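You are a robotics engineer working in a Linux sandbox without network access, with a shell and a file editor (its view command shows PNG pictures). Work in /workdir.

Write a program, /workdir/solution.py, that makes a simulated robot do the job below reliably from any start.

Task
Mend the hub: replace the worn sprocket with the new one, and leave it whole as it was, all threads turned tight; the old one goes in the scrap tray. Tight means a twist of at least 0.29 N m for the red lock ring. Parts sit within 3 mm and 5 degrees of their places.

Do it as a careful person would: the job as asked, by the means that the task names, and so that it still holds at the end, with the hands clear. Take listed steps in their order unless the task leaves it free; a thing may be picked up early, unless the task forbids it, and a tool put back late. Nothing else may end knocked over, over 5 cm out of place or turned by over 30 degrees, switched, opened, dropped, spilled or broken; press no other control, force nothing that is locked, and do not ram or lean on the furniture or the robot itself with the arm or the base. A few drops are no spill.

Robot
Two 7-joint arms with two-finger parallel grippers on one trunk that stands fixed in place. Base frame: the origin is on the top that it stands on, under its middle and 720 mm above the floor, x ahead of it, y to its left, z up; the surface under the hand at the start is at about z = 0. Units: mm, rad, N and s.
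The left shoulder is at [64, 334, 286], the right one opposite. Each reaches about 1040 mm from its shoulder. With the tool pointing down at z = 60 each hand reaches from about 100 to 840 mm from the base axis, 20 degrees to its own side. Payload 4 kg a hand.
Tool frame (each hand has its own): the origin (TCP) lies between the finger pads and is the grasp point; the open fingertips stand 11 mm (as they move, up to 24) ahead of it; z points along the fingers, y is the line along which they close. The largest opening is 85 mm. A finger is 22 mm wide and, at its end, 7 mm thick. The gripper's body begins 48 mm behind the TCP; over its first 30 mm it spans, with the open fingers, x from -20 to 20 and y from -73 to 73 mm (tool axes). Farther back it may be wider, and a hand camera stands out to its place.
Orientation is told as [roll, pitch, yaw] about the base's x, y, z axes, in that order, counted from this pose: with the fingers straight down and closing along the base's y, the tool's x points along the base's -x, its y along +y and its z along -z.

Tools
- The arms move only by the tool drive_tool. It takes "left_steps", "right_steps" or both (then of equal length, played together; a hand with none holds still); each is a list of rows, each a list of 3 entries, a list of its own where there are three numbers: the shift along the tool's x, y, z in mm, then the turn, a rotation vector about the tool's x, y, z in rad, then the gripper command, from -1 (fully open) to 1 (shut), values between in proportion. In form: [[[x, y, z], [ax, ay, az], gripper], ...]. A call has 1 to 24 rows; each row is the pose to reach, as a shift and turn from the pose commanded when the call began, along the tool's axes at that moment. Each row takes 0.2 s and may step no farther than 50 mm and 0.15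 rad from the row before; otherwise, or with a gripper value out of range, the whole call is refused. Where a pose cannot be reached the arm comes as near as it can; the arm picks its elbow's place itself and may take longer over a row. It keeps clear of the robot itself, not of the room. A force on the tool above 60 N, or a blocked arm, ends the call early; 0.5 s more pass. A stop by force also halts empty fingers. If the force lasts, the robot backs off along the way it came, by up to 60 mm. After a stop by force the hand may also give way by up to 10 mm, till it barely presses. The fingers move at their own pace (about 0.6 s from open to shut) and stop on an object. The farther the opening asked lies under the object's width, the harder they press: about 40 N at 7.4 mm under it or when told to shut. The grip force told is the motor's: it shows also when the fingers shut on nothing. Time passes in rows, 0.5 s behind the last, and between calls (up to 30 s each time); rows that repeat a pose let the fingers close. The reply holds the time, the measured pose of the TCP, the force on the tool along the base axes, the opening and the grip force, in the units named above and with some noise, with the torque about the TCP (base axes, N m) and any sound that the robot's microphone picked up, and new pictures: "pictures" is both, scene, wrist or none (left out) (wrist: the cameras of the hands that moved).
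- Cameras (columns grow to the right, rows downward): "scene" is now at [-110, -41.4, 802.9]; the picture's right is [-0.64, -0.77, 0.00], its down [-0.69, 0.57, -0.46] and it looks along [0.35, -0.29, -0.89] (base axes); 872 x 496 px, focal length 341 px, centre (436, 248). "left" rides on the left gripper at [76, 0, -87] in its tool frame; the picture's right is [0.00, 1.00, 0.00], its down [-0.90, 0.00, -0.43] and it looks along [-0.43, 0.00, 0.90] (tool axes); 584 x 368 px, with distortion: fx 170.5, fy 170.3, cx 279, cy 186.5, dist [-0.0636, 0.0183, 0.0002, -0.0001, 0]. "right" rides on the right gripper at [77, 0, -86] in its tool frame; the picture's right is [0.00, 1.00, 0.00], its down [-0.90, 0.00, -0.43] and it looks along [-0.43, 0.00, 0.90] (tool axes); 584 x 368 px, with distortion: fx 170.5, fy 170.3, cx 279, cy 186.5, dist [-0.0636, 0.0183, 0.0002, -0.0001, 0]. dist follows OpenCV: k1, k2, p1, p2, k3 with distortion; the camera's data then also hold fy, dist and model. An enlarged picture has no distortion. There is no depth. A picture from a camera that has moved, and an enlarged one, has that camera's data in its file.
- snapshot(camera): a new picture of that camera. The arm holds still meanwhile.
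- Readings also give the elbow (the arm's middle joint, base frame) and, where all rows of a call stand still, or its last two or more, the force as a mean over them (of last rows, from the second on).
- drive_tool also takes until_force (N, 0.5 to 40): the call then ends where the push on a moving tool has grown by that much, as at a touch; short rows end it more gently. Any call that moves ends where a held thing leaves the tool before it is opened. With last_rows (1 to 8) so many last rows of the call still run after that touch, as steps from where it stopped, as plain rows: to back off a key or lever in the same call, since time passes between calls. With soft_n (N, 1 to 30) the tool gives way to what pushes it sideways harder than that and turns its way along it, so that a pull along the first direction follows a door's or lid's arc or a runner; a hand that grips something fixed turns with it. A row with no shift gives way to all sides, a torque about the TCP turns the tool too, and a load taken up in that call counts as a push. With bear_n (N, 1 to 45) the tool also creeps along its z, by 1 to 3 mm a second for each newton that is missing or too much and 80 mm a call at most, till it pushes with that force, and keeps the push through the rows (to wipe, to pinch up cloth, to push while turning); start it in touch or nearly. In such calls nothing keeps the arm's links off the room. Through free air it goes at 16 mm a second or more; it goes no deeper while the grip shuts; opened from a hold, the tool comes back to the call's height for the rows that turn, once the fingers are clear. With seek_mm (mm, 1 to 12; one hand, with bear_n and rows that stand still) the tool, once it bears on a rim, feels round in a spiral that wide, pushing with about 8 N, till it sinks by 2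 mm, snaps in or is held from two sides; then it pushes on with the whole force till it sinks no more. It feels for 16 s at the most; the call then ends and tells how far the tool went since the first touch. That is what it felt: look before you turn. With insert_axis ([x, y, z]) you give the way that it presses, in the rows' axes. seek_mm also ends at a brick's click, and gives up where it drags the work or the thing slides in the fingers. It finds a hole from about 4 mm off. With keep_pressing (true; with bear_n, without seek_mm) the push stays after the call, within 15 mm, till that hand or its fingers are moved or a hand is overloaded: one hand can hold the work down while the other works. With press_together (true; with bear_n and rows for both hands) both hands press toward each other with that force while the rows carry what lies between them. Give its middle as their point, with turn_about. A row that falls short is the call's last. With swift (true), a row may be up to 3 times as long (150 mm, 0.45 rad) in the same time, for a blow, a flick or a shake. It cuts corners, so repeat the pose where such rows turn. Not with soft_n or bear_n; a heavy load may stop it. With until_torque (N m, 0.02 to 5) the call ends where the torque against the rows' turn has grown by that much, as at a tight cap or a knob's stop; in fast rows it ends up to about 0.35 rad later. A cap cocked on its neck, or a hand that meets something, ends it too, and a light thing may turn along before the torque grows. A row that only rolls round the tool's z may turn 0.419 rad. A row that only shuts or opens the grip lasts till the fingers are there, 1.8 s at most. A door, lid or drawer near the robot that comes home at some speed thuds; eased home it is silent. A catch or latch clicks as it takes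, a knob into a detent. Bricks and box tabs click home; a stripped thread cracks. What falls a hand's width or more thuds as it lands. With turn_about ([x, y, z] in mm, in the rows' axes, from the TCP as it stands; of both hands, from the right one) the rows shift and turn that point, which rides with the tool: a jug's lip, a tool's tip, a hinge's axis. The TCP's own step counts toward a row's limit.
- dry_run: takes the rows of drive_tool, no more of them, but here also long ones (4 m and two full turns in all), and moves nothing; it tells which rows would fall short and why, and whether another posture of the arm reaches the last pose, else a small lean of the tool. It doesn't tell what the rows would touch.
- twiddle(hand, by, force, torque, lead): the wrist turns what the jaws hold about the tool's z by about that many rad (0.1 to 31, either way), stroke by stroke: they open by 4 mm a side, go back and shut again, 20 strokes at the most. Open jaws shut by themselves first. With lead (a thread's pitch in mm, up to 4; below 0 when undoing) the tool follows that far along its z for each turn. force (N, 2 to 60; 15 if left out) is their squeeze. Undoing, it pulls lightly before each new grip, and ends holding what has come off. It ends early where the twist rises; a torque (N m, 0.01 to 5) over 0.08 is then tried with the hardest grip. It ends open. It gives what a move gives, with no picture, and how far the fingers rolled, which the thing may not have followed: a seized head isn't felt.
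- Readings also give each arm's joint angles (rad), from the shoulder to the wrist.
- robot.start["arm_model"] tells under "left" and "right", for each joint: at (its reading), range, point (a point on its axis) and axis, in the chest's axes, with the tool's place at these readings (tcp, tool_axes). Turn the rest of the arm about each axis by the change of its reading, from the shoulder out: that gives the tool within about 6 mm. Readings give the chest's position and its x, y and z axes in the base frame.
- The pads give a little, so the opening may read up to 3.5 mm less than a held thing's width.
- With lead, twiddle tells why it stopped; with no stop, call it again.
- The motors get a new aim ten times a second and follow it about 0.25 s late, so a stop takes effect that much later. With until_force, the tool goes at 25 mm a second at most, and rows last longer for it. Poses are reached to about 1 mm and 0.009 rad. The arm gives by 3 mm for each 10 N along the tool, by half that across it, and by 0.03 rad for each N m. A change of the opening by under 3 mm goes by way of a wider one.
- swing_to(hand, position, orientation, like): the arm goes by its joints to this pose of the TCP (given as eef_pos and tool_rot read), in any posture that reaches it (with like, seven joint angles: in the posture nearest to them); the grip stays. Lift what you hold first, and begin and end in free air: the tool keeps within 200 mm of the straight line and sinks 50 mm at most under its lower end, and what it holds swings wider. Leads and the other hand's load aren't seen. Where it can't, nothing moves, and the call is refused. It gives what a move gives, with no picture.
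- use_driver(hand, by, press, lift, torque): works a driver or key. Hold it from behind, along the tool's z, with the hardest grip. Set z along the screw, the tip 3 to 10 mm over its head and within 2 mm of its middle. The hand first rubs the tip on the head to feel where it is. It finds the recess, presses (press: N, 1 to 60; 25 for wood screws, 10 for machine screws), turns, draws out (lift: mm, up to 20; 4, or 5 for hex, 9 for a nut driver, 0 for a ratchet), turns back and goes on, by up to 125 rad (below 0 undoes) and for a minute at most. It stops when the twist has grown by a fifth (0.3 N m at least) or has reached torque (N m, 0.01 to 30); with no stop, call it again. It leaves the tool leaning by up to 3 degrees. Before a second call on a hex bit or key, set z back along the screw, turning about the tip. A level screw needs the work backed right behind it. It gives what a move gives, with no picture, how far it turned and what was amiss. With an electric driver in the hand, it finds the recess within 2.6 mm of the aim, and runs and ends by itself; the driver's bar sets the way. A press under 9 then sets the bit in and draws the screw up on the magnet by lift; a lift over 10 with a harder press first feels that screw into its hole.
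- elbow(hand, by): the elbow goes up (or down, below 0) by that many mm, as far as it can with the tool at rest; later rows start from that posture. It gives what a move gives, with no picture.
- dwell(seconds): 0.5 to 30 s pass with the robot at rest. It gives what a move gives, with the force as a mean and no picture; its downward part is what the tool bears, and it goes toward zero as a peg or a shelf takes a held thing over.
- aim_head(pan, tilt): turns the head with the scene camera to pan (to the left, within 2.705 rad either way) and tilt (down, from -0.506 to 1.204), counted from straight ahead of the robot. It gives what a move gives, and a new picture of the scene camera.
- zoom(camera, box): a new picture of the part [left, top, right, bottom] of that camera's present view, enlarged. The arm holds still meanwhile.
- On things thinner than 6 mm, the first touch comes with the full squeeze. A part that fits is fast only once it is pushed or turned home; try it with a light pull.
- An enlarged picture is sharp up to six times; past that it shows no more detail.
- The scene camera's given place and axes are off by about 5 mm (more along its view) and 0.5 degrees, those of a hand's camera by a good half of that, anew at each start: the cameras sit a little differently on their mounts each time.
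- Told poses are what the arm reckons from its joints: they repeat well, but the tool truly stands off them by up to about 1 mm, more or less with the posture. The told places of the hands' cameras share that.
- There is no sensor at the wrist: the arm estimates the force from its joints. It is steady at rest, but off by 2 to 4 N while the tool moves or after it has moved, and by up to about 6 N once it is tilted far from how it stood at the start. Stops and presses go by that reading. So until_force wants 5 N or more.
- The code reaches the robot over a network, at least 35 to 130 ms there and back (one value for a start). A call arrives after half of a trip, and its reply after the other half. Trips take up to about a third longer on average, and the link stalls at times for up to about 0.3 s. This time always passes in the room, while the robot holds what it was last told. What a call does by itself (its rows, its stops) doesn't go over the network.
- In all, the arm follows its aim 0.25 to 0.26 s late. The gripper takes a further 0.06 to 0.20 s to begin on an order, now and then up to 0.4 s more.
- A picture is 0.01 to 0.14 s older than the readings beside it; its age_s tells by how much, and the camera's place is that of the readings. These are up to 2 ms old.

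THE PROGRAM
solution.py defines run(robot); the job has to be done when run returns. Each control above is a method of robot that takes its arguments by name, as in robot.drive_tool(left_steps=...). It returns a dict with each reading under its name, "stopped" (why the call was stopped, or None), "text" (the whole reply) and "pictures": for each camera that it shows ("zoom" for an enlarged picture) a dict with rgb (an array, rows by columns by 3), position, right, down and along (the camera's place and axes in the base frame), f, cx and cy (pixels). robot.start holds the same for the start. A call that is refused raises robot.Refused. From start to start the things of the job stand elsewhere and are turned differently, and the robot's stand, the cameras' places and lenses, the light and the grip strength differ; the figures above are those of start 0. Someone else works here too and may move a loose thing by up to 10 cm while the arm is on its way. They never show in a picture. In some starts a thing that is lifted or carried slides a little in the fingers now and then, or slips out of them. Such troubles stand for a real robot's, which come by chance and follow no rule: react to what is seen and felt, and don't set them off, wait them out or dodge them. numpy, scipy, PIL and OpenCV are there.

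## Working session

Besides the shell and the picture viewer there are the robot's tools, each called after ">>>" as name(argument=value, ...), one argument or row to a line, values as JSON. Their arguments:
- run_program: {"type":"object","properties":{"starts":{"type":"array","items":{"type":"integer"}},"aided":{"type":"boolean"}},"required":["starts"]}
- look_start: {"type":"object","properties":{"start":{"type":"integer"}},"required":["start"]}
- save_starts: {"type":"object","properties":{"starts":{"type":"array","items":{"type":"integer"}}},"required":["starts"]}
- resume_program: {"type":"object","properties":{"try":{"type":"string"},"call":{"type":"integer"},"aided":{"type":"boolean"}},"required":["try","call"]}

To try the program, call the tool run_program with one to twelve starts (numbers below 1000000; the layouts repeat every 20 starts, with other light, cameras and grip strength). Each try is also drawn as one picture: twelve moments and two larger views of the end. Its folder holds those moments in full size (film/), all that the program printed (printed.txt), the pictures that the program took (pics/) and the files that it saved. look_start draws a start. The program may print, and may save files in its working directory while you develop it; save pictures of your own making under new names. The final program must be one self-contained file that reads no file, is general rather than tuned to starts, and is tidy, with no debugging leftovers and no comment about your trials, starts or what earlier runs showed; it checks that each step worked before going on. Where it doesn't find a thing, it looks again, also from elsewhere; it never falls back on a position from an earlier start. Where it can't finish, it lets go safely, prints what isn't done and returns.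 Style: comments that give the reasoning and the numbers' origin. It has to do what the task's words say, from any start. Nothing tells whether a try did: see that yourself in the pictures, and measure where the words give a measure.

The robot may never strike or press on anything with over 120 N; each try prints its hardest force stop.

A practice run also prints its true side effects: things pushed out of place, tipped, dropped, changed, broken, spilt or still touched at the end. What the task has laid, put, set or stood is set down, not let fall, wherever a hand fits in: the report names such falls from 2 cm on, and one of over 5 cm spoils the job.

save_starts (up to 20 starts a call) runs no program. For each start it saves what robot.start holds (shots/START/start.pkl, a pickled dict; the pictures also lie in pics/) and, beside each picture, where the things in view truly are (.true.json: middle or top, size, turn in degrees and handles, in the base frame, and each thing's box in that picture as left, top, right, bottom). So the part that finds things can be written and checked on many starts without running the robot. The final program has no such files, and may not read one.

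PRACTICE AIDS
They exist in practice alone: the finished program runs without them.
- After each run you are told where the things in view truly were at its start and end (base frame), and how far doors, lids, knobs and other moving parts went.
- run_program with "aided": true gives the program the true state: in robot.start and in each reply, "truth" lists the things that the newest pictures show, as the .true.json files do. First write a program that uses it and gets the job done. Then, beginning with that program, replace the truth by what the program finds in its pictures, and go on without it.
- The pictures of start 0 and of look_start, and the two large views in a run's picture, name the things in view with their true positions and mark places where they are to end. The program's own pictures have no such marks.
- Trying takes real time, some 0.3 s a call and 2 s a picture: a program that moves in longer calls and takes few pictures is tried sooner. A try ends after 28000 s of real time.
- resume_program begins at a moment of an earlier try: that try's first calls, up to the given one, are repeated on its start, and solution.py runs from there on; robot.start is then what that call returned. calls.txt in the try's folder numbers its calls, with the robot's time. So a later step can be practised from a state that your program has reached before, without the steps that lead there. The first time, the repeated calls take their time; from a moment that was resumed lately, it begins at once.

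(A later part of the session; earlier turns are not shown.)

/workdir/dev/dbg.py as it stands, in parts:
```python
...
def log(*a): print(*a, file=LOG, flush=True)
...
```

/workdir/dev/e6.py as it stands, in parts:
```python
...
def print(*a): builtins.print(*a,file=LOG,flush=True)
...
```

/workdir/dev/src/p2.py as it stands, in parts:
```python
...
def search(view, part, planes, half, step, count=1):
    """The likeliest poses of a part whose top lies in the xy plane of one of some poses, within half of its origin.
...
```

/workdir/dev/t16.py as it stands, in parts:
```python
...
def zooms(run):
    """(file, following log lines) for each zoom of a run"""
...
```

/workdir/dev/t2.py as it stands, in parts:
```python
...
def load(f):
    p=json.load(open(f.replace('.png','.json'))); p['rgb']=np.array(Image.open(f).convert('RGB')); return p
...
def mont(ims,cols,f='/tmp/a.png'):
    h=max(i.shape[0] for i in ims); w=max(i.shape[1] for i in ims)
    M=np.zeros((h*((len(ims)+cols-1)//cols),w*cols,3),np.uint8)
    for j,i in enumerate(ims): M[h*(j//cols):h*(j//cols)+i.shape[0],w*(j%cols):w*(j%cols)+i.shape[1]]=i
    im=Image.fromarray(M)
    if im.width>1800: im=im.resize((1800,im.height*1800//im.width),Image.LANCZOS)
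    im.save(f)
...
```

View /workdir/runs/025_start22/film.png

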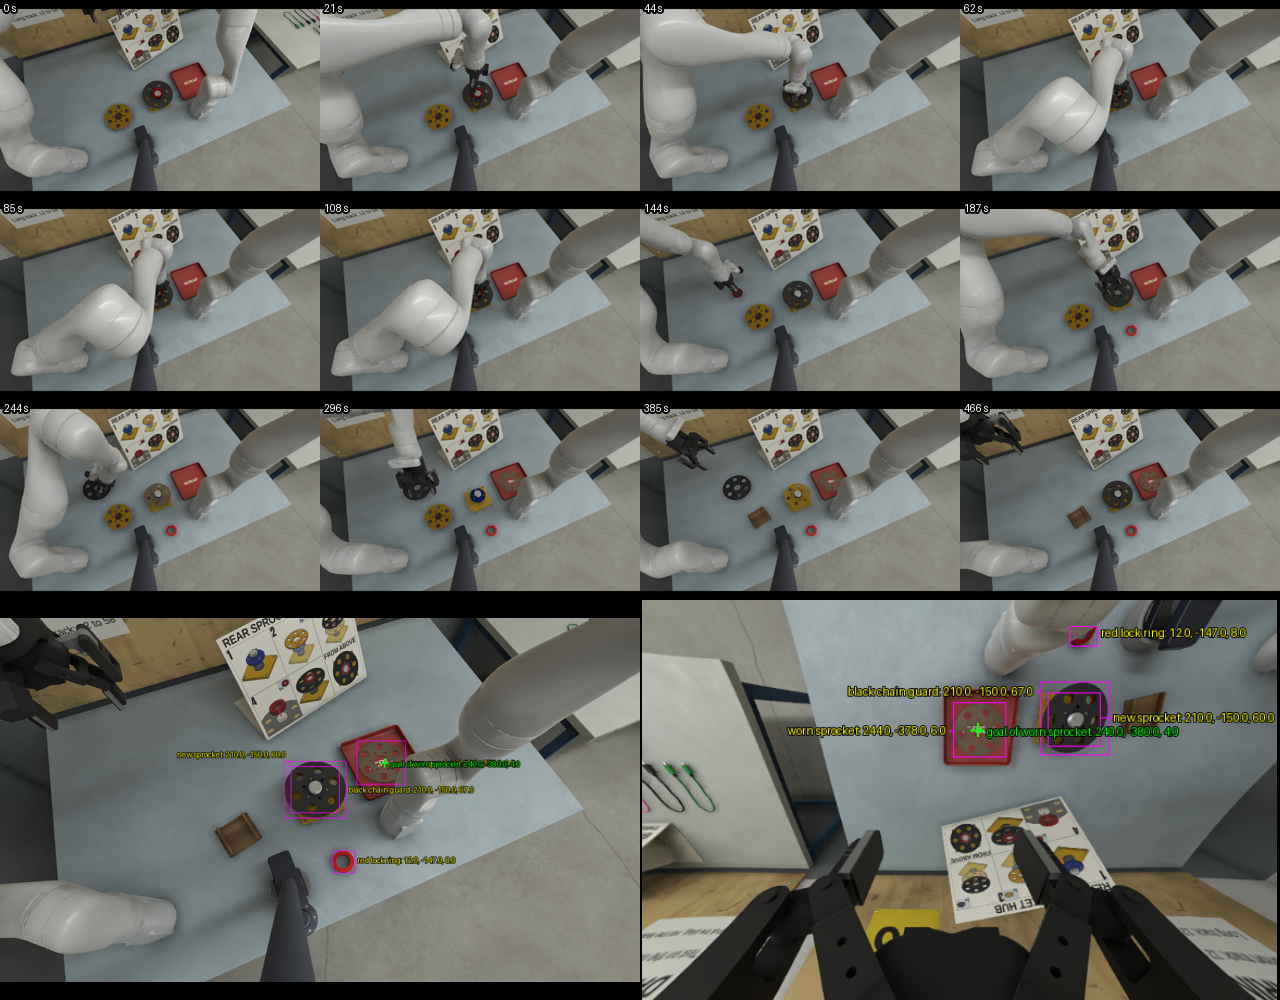

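```bash
cd /workdir/runs/025_start26 && awk '/STEP screw/{c++} c==1' log.txt | head -150 | cut -c1-190 | grep -v "drive 2 .*w 66\|  fit "
```

```text
STEP screw the lock ring on tight
take lock ring left [521.  314.6  25. ] yaw -150.1 tilt [0. 0.] 0.0 1
travel [521.03 314.58 160.  ] 2 [0.03 0.51 0.   1.68 0.   0.95 2.59]
   #186 310.9 drive 1 l [585.8, 114.9, 159.5] [0.0, 0.518, -2.099] F [-1.6, 0.0, -1.4] Tz 0.03 w 83.2 0.2   
   #187 324.5 swing 0 l [521.4, 314.1, 159.3] [0.002, -0.003, 0.52] F [1.2, 0.4, -1.4] Tz 0.11 w 83.2 0.1 [ 0.05  0.51  0.02  1.68 -0.01  0.94  2.6 ]  
   #188 325.2 drive 1 l [521.0, 315.2, 160.4] [0.002, -0.003, 0.522] F [0.4, -0.4, -0.9] Tz 0.08 w 83.2 0.1   
   #190 zoom left
measure left lock ring [522.6 315.5  12.4] yaw -0.4 tilt [-6.2 -1. ] 
   #191 327.9 drive 4 l [520.3, 315.7, 51.7] [-0.042, -0.098, 0.524] F [-1.2, 0.9, -1.0] Tz 0.18 w 66.1 0.0   
   #192 zoom left
measure left lock ring [521.6 313.7  16. ] yaw -0.1 tilt [0. 0.] 
   #193 329.1 drive 3 l [520.9, 313.8, 39.8] [0.0, 0.007, 0.522] F [-1.4, 1.0, -1.0] Tz 0.07 w 66.1 0.1   
   #194 330.6 drive 5 l [520.6, 313.5, 25.6] [-0.002, 0.007, 0.522] F [-0.2, -0.4, 0.4] Tz 0.12 w 66.1 0.0   
   #195 332.5 drive 2 l [521.2, 313.9, 25.9] [-0.002, 0.002, 0.522] F [-0.2, 0.3, 0.3] Tz 0.11 w 54.0 34.8   
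width lock ring 54.0
way hub [600.8 138.3  93. ] yaw -0.6 tilt [0. 0.] 0.0008786049957239416
   #197 334.9 drive 9 l [520.3, 313.5, 66.8] [-0.002, 0.002, 0.522] F [-0.4, -0.1, -0.8] Tz 0.1 w 54.0 34.9 [ 0.03  0.66 -0.    1.78 -0.    0.7   2.59]  
   #198 zoom left
load lock ring [522.6 313.4  56.4] yaw -0.2 tilt [-1.2 -1. ] slid [ 1.88  0.08 -0.47  1.02 -1.23 -0.01] 
   #199 337.9 drive 8 l [562.4, 219.1, 125.6] [-0.005, 0.033, 0.522] F [-0.2, -0.4, -1.2] Tz 0.12 w 54.0 35.0   
DROP lock ring [564.4 218.8 115.2] yaw -0.2 tilt [0.2 0. ]
   #202 342.4 drive 2 l [562.4, 219.1, 125.5] [-0.005, 0.033, 0.522] F [-0.5, 0.3, -1.2] Tz 0.12 w 0.0 27.2   
TROUBLE the held thing left the tool
   #203 343.9 drive 2 l [562.3, 219.1, 125.5] [-0.005, 0.033, 0.522] F [-1.1, -0.3, -1.3] Tz 0.16 w 79.5 0.1   
   #204 345.9 drive 4 l [562.7, 219.0, 161.0] [-0.005, 0.033, 0.522] F [-0.3, -0.5, -0.1] Tz 0.08 w 79.5 0.1   
   #205 346.6 drive 1 l [562.6, 219.0, 160.7] [-0.005, 0.033, 0.522] F [-0.5, -0.6, 0.0] Tz 0.11 w 79.5 0.0   
   #206 zoom left
   #207 snapshot left
   #208 zoom left
measure left lock ring [542.6 264.7  16. ] yaw -0.0 tilt [0. 0.] 
take lock ring left [542.6 264.7  25. ] yaw 89.8 tilt [0. 0.] 0.0 1
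travel [542.61 264.69 160.  ] 2 [ 0.13  0.56  0.    1.59  0.    0.99 -1.7 ]
   #209 360.0 swing 0 l [542.6, 265.4, 159.6] [0.0, -0.002, -1.574] F [-1.2, 0.1, 0.1] Tz 0.15 w 79.5 0.0 [ 0.15  0.56  0.03  1.59 -0.02  0.99 -1.68]  
   #210 360.7 drive 1 l [543.1, 264.2, 160.8] [0.0, -0.002, -1.576] F [-0.1, 0.3, -0.2] Tz 0.11 w 79.5 0.1   
   #212 zoom left
measure left lock ring [542.3 265.4  16. ] yaw -0.2 tilt [0. 0.] 
   #213 363.5 drive 4 l [542.5, 265.4, 55.3] [0.0, 0.0, -1.574] F [-1.5, 0.9, -0.3] Tz 0.15 w 66.9 0.0   
   #214 zoom left
measure left lock ring [541.9 265.6  16. ] yaw -0.2 tilt [0. 0.] 
   #216 365.8 drive 4 l [541.6, 265.2, 25.4] [0.0, 0.002, -1.576] F [-0.4, 0.7, -0.5] Tz 0.13 w 66.9 0.1   
   #217 367.7 drive 2 l [541.5, 265.1, 25.3] [0.002, 0.002, -1.576] F [-0.2, 0.7, -1.3] Tz 0.12 w 55.7 34.9   
width lock ring 55.7
way hub [600.8 138.3  93. ] yaw -0.6 tilt [0. 0.] 0.000853019855082171
   #219 371.5 drive 16 l [542.0, 264.6, 104.6] [0.002, 0.002, -1.576] F [-0.1, 0.8, -1.0] Tz 0.1 w 55.7 34.8 [ 0.16  0.64  0.04  1.66 -0.02  0.84 -1.68]  
   #220 zoom left
load lock ring [541.6 263.9  91.9] yaw -0.2 tilt [-0.1  1. ] slid [-0.8  -1.22 -3.43 -0.96 -0.13  0.  ] 
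   #221 374.5 drive 12 l [600.7, 137.9, 126.4] [-0.005, 0.024, -1.583] F [-0.9, 0.5, -2.1] Tz 0.19 w 55.7 34.5 [ 0.38  0.79  0.06  1.26 -0.03  1.1  -1.88]  
   #222 zoom left
load lock ring [600.7 137.7 115.3] yaw -0.6 tilt [ 0.3 -3.2] slid [0.46 0.23 1.6  2.86 0.07 0.  ] 
   #223 zoom left
aim chain guard [-0.19 -0.26] share 0.65
   #224 375.6 drive 2 l [600.7, 138.2, 114.6] [-0.002, -0.026, -1.583] F [-0.6, 0.1, -0.6] Tz 0.2 w 55.7 34.2   
   #225 377.3 drive 6 l [600.5, 138.4, 101.6] [-0.002, -0.026, -1.583] F [0.0, -0.2, -1.0] Tz 0.21 w 55.7 35.2   
down [600.6 137.6  90.5] yaw -0.6 tilt [ 0.2 -0.3] over goal -2.5
   #227 380.3 drive 4 l [600.5, 137.9, 119.4] [-0.002, -0.026, -1.583] F [-0.5, 0.1, -0.5] Tz 0.05 w 66.4 0.1   
   #229 zoom left
measure left lock ring [600.6 137.8  86.3] yaw -0.7 tilt [-2.1 -4.5] 
TROUBLE the lock ring does not lie right at the hub
   #230 382.5 drive 2 l [600.2, 138.3, 164.2] [0.0, -0.026, -1.583] F [-1.3, -0.3, -1.0] Tz 0.24 w 79.5 0.1   
   #231 383.2 drive 1 l [600.2, 138.3, 164.2] [0.0, -0.026, -1.583] F [-1.3, 0.0, -0.9] Tz 0.25 w 79.5 0.0   
   #232 384.0 drive 1 l [600.2, 138.3, 164.2] [0.0, -0.026, -1.583] F [-1.6, 0.5, -0.6] Tz 0.28 w 79.5 0.1   
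   #233 zoom left
measure left lock ring [600.5 138.7  87. ] yaw -0.6 tilt [0. 0.] 
travel [600.77 138.35 160.  ] 2 [ 0.34  0.75  0.    1.24  0.    1.16 -1.9 ]
   #234 384.9 swing 0 l [600.5, 138.4, 159.8] [0.0, -0.002, -1.583] F [-1.2, -0.4, -1.1] Tz 0.2 w 79.5 0.2 [ 0.36  0.74  0.04  1.24 -0.03  1.16 -1.88]  
   #235 385.7 drive 1 l [600.5, 138.6, 160.1] [0.002, -0.002, -1.583] F [-0.8, -0.7, -0.4] Tz 0.17 w 79.5 0.0   
   #237 387.7 drive 1 l [601.2, 138.2, 137.5] [0.002, -0.002, -1.583] F [0.2, 0.2, -0.6] Tz 0.14 w 66.4 0.1   
   #238 zoom left
measure left chain guard [600.2 138.1  71. ] yaw -0.5 tilt [0. 0.] 
   #240 390.3 drive 5 l [600.4, 138.3, 95.8] [0.0, -0.002, -1.583] F [0.0, -0.4, -0.4] Tz 0.15 w 66.4 0.1   
   #241 391.1 drive 1 l [600.5, 138.5, 96.0] [0.002, -0.002, -1.6] F [-1.3, 0.3, 0.3] Tz 0.05 w 66.4 0.1   
   #242 391.8 drive 1 l [600.4, 138.5, 95.9] [0.002, -0.002, -1.625] F [-1.0, 0.2, -0.2] Tz 0.14 w 66.4 0.1   
   #243 392.6 drive 1 l [601.0, 138.5, 96.1] [0.002, 0.0, -1.655] F [-1.0, 1.1, -0.4] Tz 0.05 w 66.4 0.0   
   #244 393.3 drive 1 l [600.9, 138.3, 95.9] [0.002, 0.0, -1.679] F [-0.7, -0.3, -0.5] Tz 0.15 w 66.4 0.0   
   #245 395.1 drive 2 l [600.8, 138.2, 95.9] [0.0, 0.0, -1.679] F [-0.4, -0.3, -0.6] Tz 0.14 w 54.3 34.6   
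width lock ring 54.3
   #246 395.9 drive 1 l [600.7, 138.2, 95.9] [0.0, 0.0, -1.702] F [0.2, 0.3, -0.6] Tz 0.25 w 54.3 34.8   
   #247 396.6 drive 1 l [600.7, 138.0, 95.9] [0.0, 0.0, -1.728] F [-0.6, -0.2, -0.5] Tz 0.23 w 54.3 34.7   
   #248 397.4 drive 1 l [600.6, 138.0, 95.9] [0.0, 0.0, -1.752] F [-1.0, -0.2, -0.9] Tz 0.22 w 54.3 34.3   
   #249 398.1 drive 1 l [600.6, 138.0, 95.9] [0.0, 0.0, -1.777] F [-0.9, -0.1, -0.3] Tz 0.19 w 54.3 34.5   
   #250 398.9 drive 1 l [600.6, 138.0, 95.9] [0.0, 0.0, -1.803] F [-2.0, -0.1, -0.7] Tz 0.12 w 54.3 34.6   
   #251 399.6 drive 1 l [600.6, 138.1, 95.9] [0.0, 0.0, -1.827] F [-0.4, 0.6, -0.4] Tz 0.2 w 54.3 34.2   
   #252 400.3 drive 1 l [600.5, 138.0, 95.9] [0.0, 0.0, -1.854] F [-1.0, 0.3, 0.3] Tz 0.14 w 54.3 34.6   
   #253 401.1 drive 1 l [600.5, 138.0, 95.9] [0.0, 0.0, -1.876] F [-1.7, 0.8, -0.4] Tz 0.19 w 54.3 34.6   
   #254 401.8 drive 1 l [600.5, 137.8, 96.0] [0.0, 0.0, -1.903] F [-1.2, -0.2, -0.7] Tz 0.15 w 54.3 33.9   
   #255 402.6 drive 1 l [600.6, 138.0, 96.0] [0.0, 0.002, -1.929] F [-1.4, -0.2, -0.1] Tz 0.2 w 54.3 34.7   
   #256 403.3 drive 1 l [600.6, 138.1, 96.0] [0.0, 0.002, -1.951] F [-0.5, 1.2, -0.7] Tz 0.2 w 54.3 34.1   
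   #257 404.0 drive 1 l [600.5, 138.0, 96.0] [0.0, 0.001, -1.978] F [-0.5, -0.3, -0.6] Tz 0.16 w 54.3 34.4   
   #258 404.8 drive 1 l [600.4, 137.8, 96.0] [0.0, 0.002, -2.002] F [-0.3, 0.4, -0.8] Tz 0.08 w 54.3 34.7   
   #259 405.5 drive 1 l [600.4, 137.7, 96.0] [0.0, 0.002, -2.026] F [-0.9, 0.3, -1.0] Tz 0.08 w 54.3 34.5   
   #260 406.3 drive 1 l [600.4, 137.7, 96.0] [0.0, 0.002, -2.053] F [-1.0, 0.6, -1.0] Tz 0.08 w 54.3 34.4   
   #261 407.0 drive 1 l [600.4, 137.7, 96.0] [0.0, 0.001, -2.077] F [0.0, -0.2, 0.4] Tz 0.18 w 54.3 34.5   
   #262 407.8 drive 1 l [600.5, 137.8, 96.0] [0.0, 0.002, -2.101] F [-1.3, 0.3, -0.7] Tz 0.2 w 54.3 34.5   
   #263 408.5 drive 1 l [600.4, 137.8, 96.0] [0.0, 0.002, -2.126] F [-0.4, 1.4, -0.4] Tz 0.11 w 54.3 34.9   
   #264 409.2 drive 1 l [600.3, 137.8, 96.0] [0.0, 0.002, -2.15] F [-0.1, 0.8, 0.1] Tz 0.09 w 54.3 34.0   
   #265 410.0 drive 1 l [600.2, 137.8, 96.0] [0.0, 0.002, -2.177] F [-2.0, -0.6, -0.1] Tz 0.06 w 54.3 34.3   
   #266 410.7 drive 1 l [600.3, 137.9, 96.0] [0.0, 0.002, -2.201] F [-2.0, 0.1, -0.7] Tz 0.04 w 54.3 34.2   
   #267 411.4 drive 1 l [600.4, 138.0, 96.0] [0.0, 0.003, -2.227] F [-0.4, 0.2, -0.8] Tz 0.04 w 54.3 35.0   
   #268 412.2 drive 1 l [600.3, 137.9, 96.0] [0.0, 0.003, -2.249] F [-0.1, -0.4, 0.2] Tz 0.05 w 54.3 34.6   
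   #269 412.9 drive 1 l [600.2, 137.8, 96.0] [0.0, 0.004, -2.274] F [0.2, 0.4, -0.6] Tz 0.06 w 54.3 34.7   
   #270 413.7 drive 1 l [600.0, 137.7, 96.0] [0.0, 0.004, -2.302] F [-0.5, 0.2, -0.4] Tz -0.01 w 54.3 35.0   
   #271 414.4 drive 1 l [600.5, 138.3, 96.0] [-0.002, 0.004, -2.325] F [-1.3, 1.1, -1.8] Tz 0.13 w 54.3 35.4   
   #272 415.2 drive 1 l [600.5, 138.3, 96.0] [-0.001, 0.003, -2.351] F [-1.4, 0.6, -0.4] Tz 0.14 w 54.3 34.5   
   #273 415.9 drive 1 l [600.4, 138.3, 96.0] [-0.002, 0.003, -2.376] F [-0.8, 0.8, 0.7] Tz 0.09 w 54.3 35.2   
   #274 416.6 drive 1 l [600.3, 138.3, 96.0] [-0.002, 0.004, -2.401] F [-1.4, 0.6, 0.1] Tz 0.07 w 54.3 34.6   
   #275 417.4 drive 1 l [600.3, 138.2, 96.0] [-0.002, 0.004, -2.426] F [-1.4, 0.3, -0.3] Tz 0.05 w 54.3 34.3   
   #276 418.1 drive 1 l [600.2, 138.2, 96.0] [-0.002, 0.004, -2.451] F [-1.2, -0.1, -0.4] Tz 0.11 w 54.3 34.9   
   #277 418.9 drive 1 l [600.2, 138.3, 96.0] [-0.002, 0.003, -2.476] F [-0.8, -0.8, -0.3] Tz 0.05 w 54.3 34.6   
twists 0.0975 [ 0.    0.    0.15  0.13  0.12  0.09  0.02  0.1   0.04  0.09  0.05  0.1   0.1   0.06 -0.02 -0.02 -0.02  0.08  0.1   0.01 -0.01 -0.04 -0.06 -0.06 -0.05 -0.04 -0.11  0.03  0.04 -
 -0.05]
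   #279 421.1 drive 2 l [600.1, 138.5, 95.5] [-0.002, 0.003, -2.476] F [-0.4, 0.6, -0.4] Tz 0.03 w 54.3 10.1   
width lock ring 54.3
   #280 424.8 drive 12 l [600.9, 138.6, 95.8] [0.0, -0.003, 0.302] F [0.7, 1.5, -0.2] Tz 0.11 w 54.0 9.5 [-0.18  1.21 -1.31  1.29  1.15  1.44  1.8 ]  
   #282 429.9 drive 11 l [600.8, 137.7, 95.8] [0.004, 0.0, -1.576] F [-0.8, 0.9, -1.1] Tz 0.03 w 66.1 0.0 [ 0.82  1.    1.01  1.34 -0.85  1.25 -1.34]  
   #283 430.6 drive 1 l [600.9, 138.3, 96.1] [0.002, 0.0, -1.58] F [-0.6, 1.1, -0.5] Tz 0.08 w 66.1 0.1   
   #284 431.4 drive 1 l [600.7, 138.3, 95.8] [0.001, 0.0, -1.6] F [-0.7, 0.4, -0.9] Tz 0.19 w 66.1 0.1   
   #285 432.1 drive 1 l [600.7, 138.3, 95.8] [0.002, 0.0, -1.627] F [-0.7, -0.2, -0.1] Tz 0.17 w 66.1 0.0   
   #286 432.9 drive 1 l [600.6, 138.3, 95.7] [0.002, 0.002, -1.651] F [0.0, 1.1, -0.7] Tz 0.1 w 66.1 0.0   
   #287 433.6 drive 1 l [600.6, 138.4, 95.6] [0.001, 0.002, -1.675] F [-1.2, -0.4, -0.1] Tz 0.1 w 66.1 0.0   
   #288 435.0 drive 2 l [600.4, 138.3, 95.9] [0.0, 0.002, -1.675] F [-0.6, 0.0, -0.6] Tz 0.13 w 55.2 35.2   
width lock ring 55.2
   #289 435.7 drive 1 l [600.2, 138.2, 96.1] [0.0, 0.002, -1.698] F [-0.4, 0.1, 0.0] Tz 0.07 w 55.2 35.0   
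   #290 436.4 drive 1 l [600.2, 138.2, 96.1] [-0.002, 0.002, -1.723] F [-1.1, 0.0, -0.6] Tz 0.03 w 55.2 34.6   
   #291 437.2 drive 1 l [600.3, 138.2, 96.1] [-0.001, 0.002, -1.749] F [-0.3, 0.9, -0.4] Tz 0.01 w 55.2 34.7   
   #292 437.9 drive 1 l [600.2, 138.0, 96.1] [-0.002, 0.002, -1.771] F [0.2, -0.4, -0.9] Tz 0.05 w 55.2 35.6   
   #293 438.7 drive 1 l [600.2, 138.0, 96.1] [-0.003, 0.002, -1.799] F [-0.2, 0.4, -0.3] Tz 0.02 w 55.2 34.8   
   #294 439.4 drive 1 l [600.1, 138.1, 96.0] [-0.003, 0.002, -1.822] F [-0.7, 0.3, 0.0] Tz 0.03 w 55.2 34.8   
   #295 440.1 drive 1 l [600.2, 138.1, 96.0] [-0.003, 0.002, -1.852] F [-2.2, 0.5, -1.3] Tz 0.11 w 55.2 34.0   
```

```bash
cd /workdir/dev && cat > t22.py <<'EOF'
from t16 import *
run='025_start26'; Z=zooms(run); ims=[]
L=[l for l in open(f'../runs/{run}/log.txt') if re.match(r'   #\d+ zoom',l)]
for (f,cam,ls),l in zip(Z,L):
    n=int(l.split()[0][1:])
    if n in (192,198,208,214,220,222,229,233,238):
        ims.append(load(f)['rgb']); print(n,f)
mont(ims,3)
EOF
python3 t22.py
```

```text
192 ../runs/025_start26/pics/219_zoom.png
198 ../runs/025_start26/pics/225_zoom.png
208 ../runs/025_start26/pics/233_zoom.png
214 ../runs/025_start26/pics/244_zoom.png
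220 ../runs/025_start26/pics/249_zoom.png
222 ../runs/025_start26/pics/251_zoom.png
229 ../runs/025_start26/pics/259_zoom.png
233 ../runs/025_start26/pics/260_zoom.png
238 ../runs/025_start26/pics/267_zoom.png
```

View /tmp/a.png

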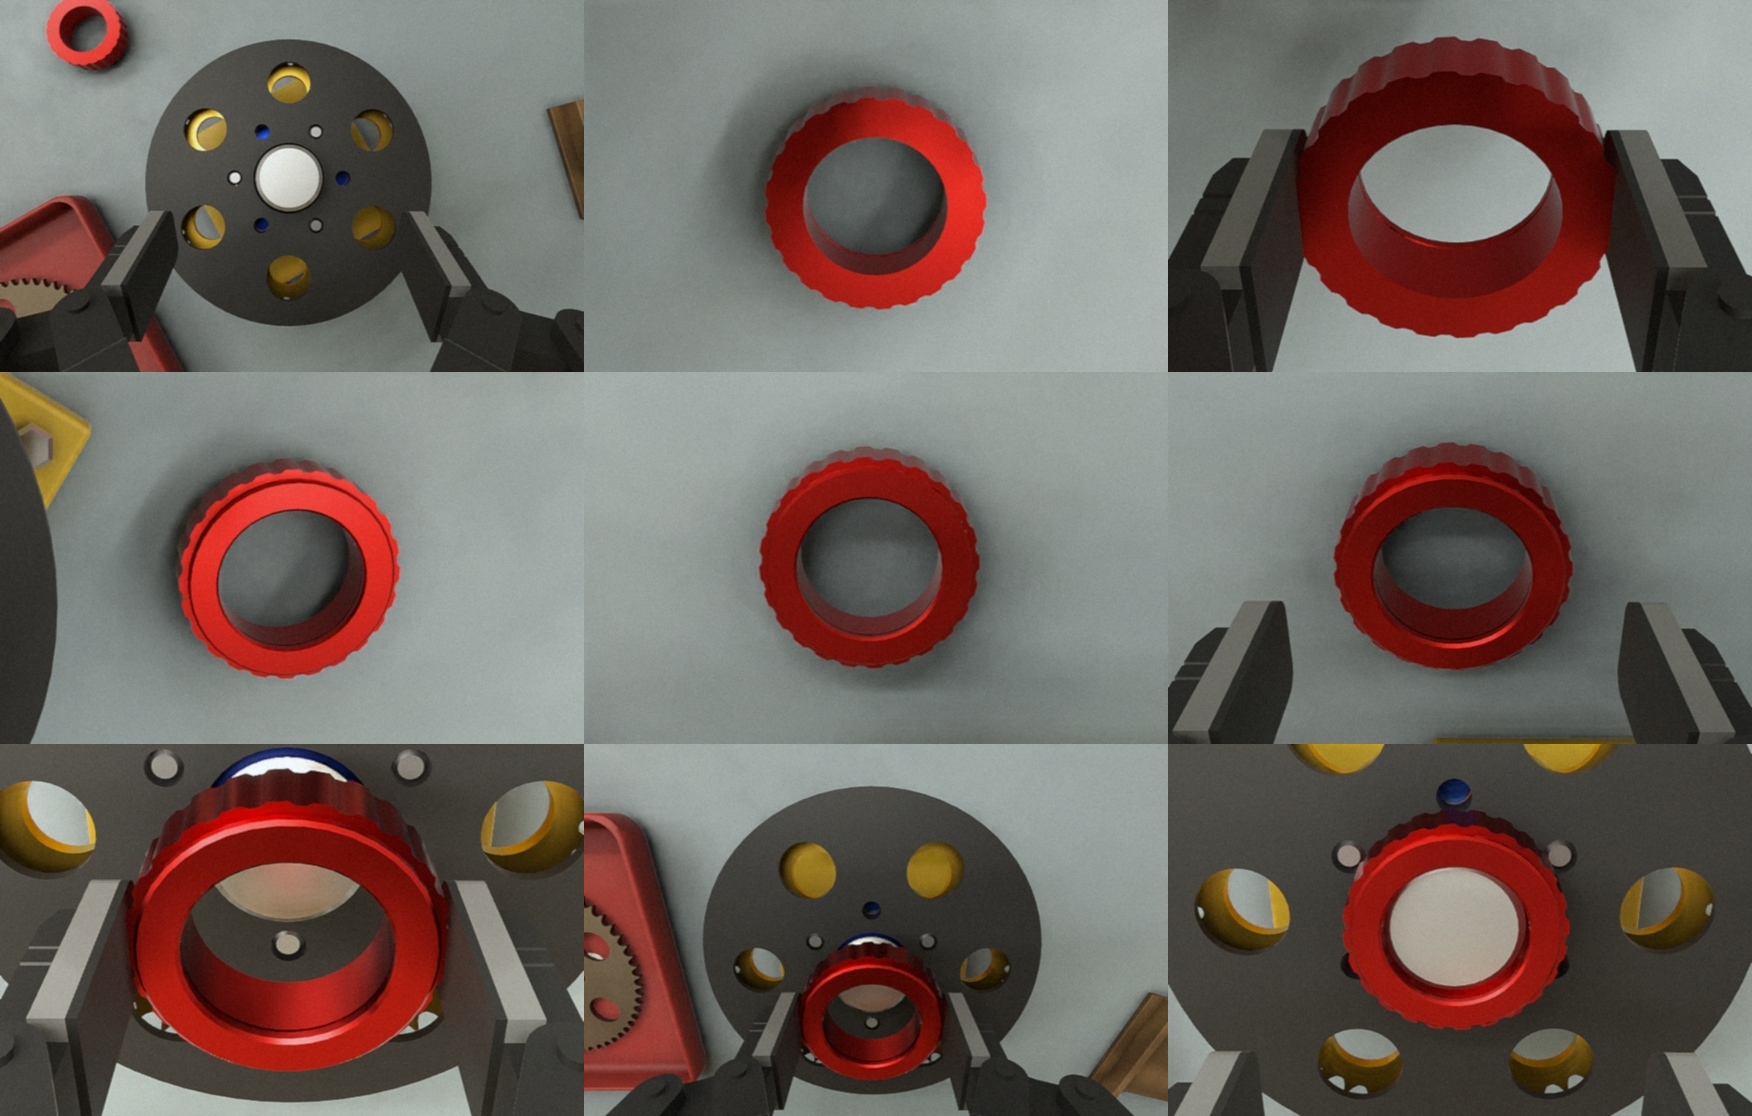

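```bash
cd /workdir/runs && python3 - <<'EOF'
import glob,re
n=0
for f in sorted(glob.glob('0[12]*/log.txt')):
    L=open(f).read().split('\n'); n+=1; step=''; t0=None
    for i,l in enumerate(L):
        if l.startswith('STEP'): step=l[5:]
        if l.startswith('width'):
            m=[x for x in L[:i] if re.match(r'   #\d+ [\d.]+ drive',x)][-1]; t0=float(m.split()[1]); p0=re.search(r'\[[^\]]*\]',m)[0]
        if 'drive' in l[:24] and 'held thing left' in l or l.startswith('TROUBLE') and 'not seen in the fingers' in l:
            m=[x for x in L[:i+1] if re.match(r'   #\d+ [\d.]+ drive',x)][-1]
            print(f[:14].ljust(15),step[:38].ljust(39),'dt %.1f'%(float(m.split()[1])-t0),p0,re.search(r'\[[^\]]*\]',m)[0],'(unseen)' if l.startswith('TROUBLE') else '')
print(n)
EOF
awk '/TROUBLE/{exit} {print}' 024_start243/log.txt | tail -8 | cut -c1-200;  awk '/TROUBLE/{c++} c==1' 024_start243/log.txt | head -20 | cut -c1-200
```

```text
012_start16/lo  bring the worn sprocket to the tray     dt 2.5 [586.3, 66.7, 78.6] [585.8, 64.6, 120.0] 
014_start60/lo  bring the chain guard to the bench      dt 3.3 [284.4, -86.4, 86.1] [285.6, -86.9, 121.7] 
014_start64/lo  bring the chain guard to the hub        dt 3.8 [126.0, 146.7, 24.0] [126.2, 146.8, 64.4] 
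019_start100/l  bring the new sprocket to the hub       dt 2.5 [210.7, 41.4, 39.5] [210.4, 40.6, 73.6] 
019_start107/l  bring the chain guard to the bench      dt 3.2 [514.4, 113.4, 85.8] [514.3, 113.2, 122.4] 
019_start107/l  bring the new sprocket to the hub       dt 5.5 [724.2, 131.4, 39.4] [612.5, 122.0, 118.2] 
024_start242/l  bring the chain guard to the bench      dt 3.7 [234.5, -136.8, 85.9] [234.8, -137.6, 121.6] 
024_start242/l  bring the new sprocket to the hub       dt 2.7 [216.3, 76.4, 39.5] [215.8, 76.2, 60.7] 
024_start242/l  bring the new sprocket to the hub       dt 5.7 [202.4, 59.3, 39.4] [220.9, -68.7, 117.4] 
024_start243/l  bring the lock ring to the bench        dt 10.1 [210.0, 50.7, 101.5] [407.2, -9.2, 65.4] (unseen)
024_start243/l  bring the lock ring to the bench        dt 11.5 [210.0, 50.7, 101.5] [407.3, -9.2, 65.5] 
024_start246/l  bring the new sprocket to the hub       dt 4.7 [817.2, 38.1, 39.4] [733.5, 74.5, 58.0] 
024_start246/l  bring the chain guard to the hub        dt 2.7 [811.7, 336.3, 24.2] [811.5, 337.0, 63.4] 
025_start22/lo  screw the lock ring on tight            dt 2.5 [13.7, -147.4, 25.5] [13.8, -147.5, 58.2] 
025_start24/lo  bring the worn sprocket to the tray     dt 3.1 [264.6, -60.4, 76.0] [264.7, -56.7, 87.3] 
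025_start24/lo  bring the worn sprocket to the tray     dt 11.9 [287.9, -73.7, 63.8] [300.2, -110.2, 120.1] 
025_start27/lo  bring the worn sprocket to the tray     dt 2.8 [474.0, 89.7, 78.8] [473.2, 91.4, 119.0] 
025_start27/lo  bring the worn sprocket to the tray     dt 2.6 [513.0, 112.2, 78.7] [513.5, 113.5, 115.1] 
025_start27/lo  bring the new sprocket to the hub       dt 6.1 [722.7, 131.6, 39.8] [588.5, 119.0, 118.9] 
025_start36/lo  bring the chain guard to the bench      dt 3.1 [586.2, 113.6, 86.4] [586.1, 113.6, 122.2] 
025_start36/lo  bring the chain guard to the bench      dt 6.5 [693.4, 158.4, 62.6] [687.0, 154.8, 109.0] 
025_start36/lo  bring the worn sprocket to the tray     dt 5.0 [586.5, 66.5, 78.7] [590.9, 70.6, 127.9] 
025_start38/lo  bring the worn sprocket to the tray     dt 2.4 [232.6, -37.7, 78.6] [237.4, -36.6, 101.0] 
64
way bench [407.2  -8.9  16. ] yaw 0.0 tilt [0. 0.] 0.7435853819322517
   #53 97.7 drive 3 r [211.1, 50.2, 123.4] [0.003, 0.005, 0.215] F [-0.2, -0.3, -0.9] Tz -0.23 w 56.0 28.4   
   #54 zoom right
  fit lock ring [212.   50.8 112.9] yaw -0.0 tilt [-1.2 -0.4] share 0.47 rival 0.00
load lock ring [212.   50.8 112.9] yaw -0.0 tilt [-1.2 -0.4] slid [ 1.32  0.34 -1.2   0.38 -1.19 -0.  ] 
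   #55 101.0 drive 13 r [407.2, -9.2, 65.4] [0.0, 0.028, 0.218] F [-1.5, -0.3, -0.7] Tz -0.28 w 55.2 0.1 [ 0.09  1.12 -1.24  1.69  1.1   1.23  1.74]  
   #56 zoom right
  fit lock ring [391.9 -10.9  47. ] yaw -15.1 tilt [-50.5 -17.1] share 0.10 rival 0.00
TROUBLE the lock ring is not seen in the fingers
way bench [-12.8 171.1  16. ] yaw -160.0 tilt [0. 0.] 1.3491965358949038
   #58 102.4 drive 1 r [407.3, -9.2, 65.5] [0.0, 0.028, 0.218] F [-1.6, -0.1, -0.4] Tz -0.28 w 0.0 21.5  stopped in row 1 (right hand): the held thing left the tool; the commanded pose is now the 
   #59 104.1 drive 2 r [407.3, -9.2, 65.5] [0.0, 0.028, 0.218] F [-1.4, 0.0, -0.5] Tz -0.25 w 79.2 0.2   
   #60 108.5 drive 10 r [407.2, -9.0, 160.5] [0.0, 0.028, 0.218] F [-0.9, 0.1, -0.3] Tz -0.19 w 79.2 0.1 [ 0.07  0.99 -1.36  1.59  0.95  1.39  1.83]  
   #61 109.3 drive 1 r [407.2, -8.9, 160.1] [0.0, 0.028, 0.218] F [-1.0, 0.2, 0.1] Tz -0.23 w 79.2 0.1   
   #62 zoom right
  fit lock ring [391.   -7.7  61.7] yaw -4.6 tilt [15.1 15.9] share 0.21 rival 0.00
   #63 snapshot right
   #64 zoom right
  fit lock ring [407.7  -7.9  11.2] yaw -0.2 tilt [-8.1 -2.3] share 0.45 rival 0.00
measure right lock ring [407.7  -7.9  11.2] yaw -0.2 tilt [-8.1 -2.3] 
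take lock ring right [406.5  -8.2  20.1] yaw -149.8 tilt [8.1 2.3] -0.5 1
travel [406.47  -8.25 360.  ] 2 [ 0.45  0.5  -0.5   1.78  0.44  0.83  2.5 ]
   #65 115.4 drive 5 r [407.1, -9.4, 360.3] [0.003, 0.026, 0.218] F [-0.9, -0.2, -0.3] Tz -0.16 w 79.2 0.1   
   #66 118.6 swing 0 r [406.4, -8.1, 359.9] [-0.035, -0.145, 0.526] F [-0.8, 0.7, 0.7] Tz -0.2 w 79.2 0.0 [ 0.44  0.33 -0.52  1.35  0.25  1.39  2.71]  
   #67 120.2 drive 5 r [406.1, -8.5, 159.9] [-0.035, -0.141, 0.525] F [-0.1, 0.3, 1.8] Tz -0.35 w 79.2 0.1   
   #68 121.4 drive 2 r [406.2, -8.5, 159.8] [-0.035, -0.141, 0.525] F [-0.6, -0.3, 1.2] Tz -0.33 w 66.5 0.0   
   #69 zoom right
  fit lock ring [407.   -7.8  15.4] yaw 0.2 tilt [-0.4 -0.7] share 0.64 rival 0.00
```

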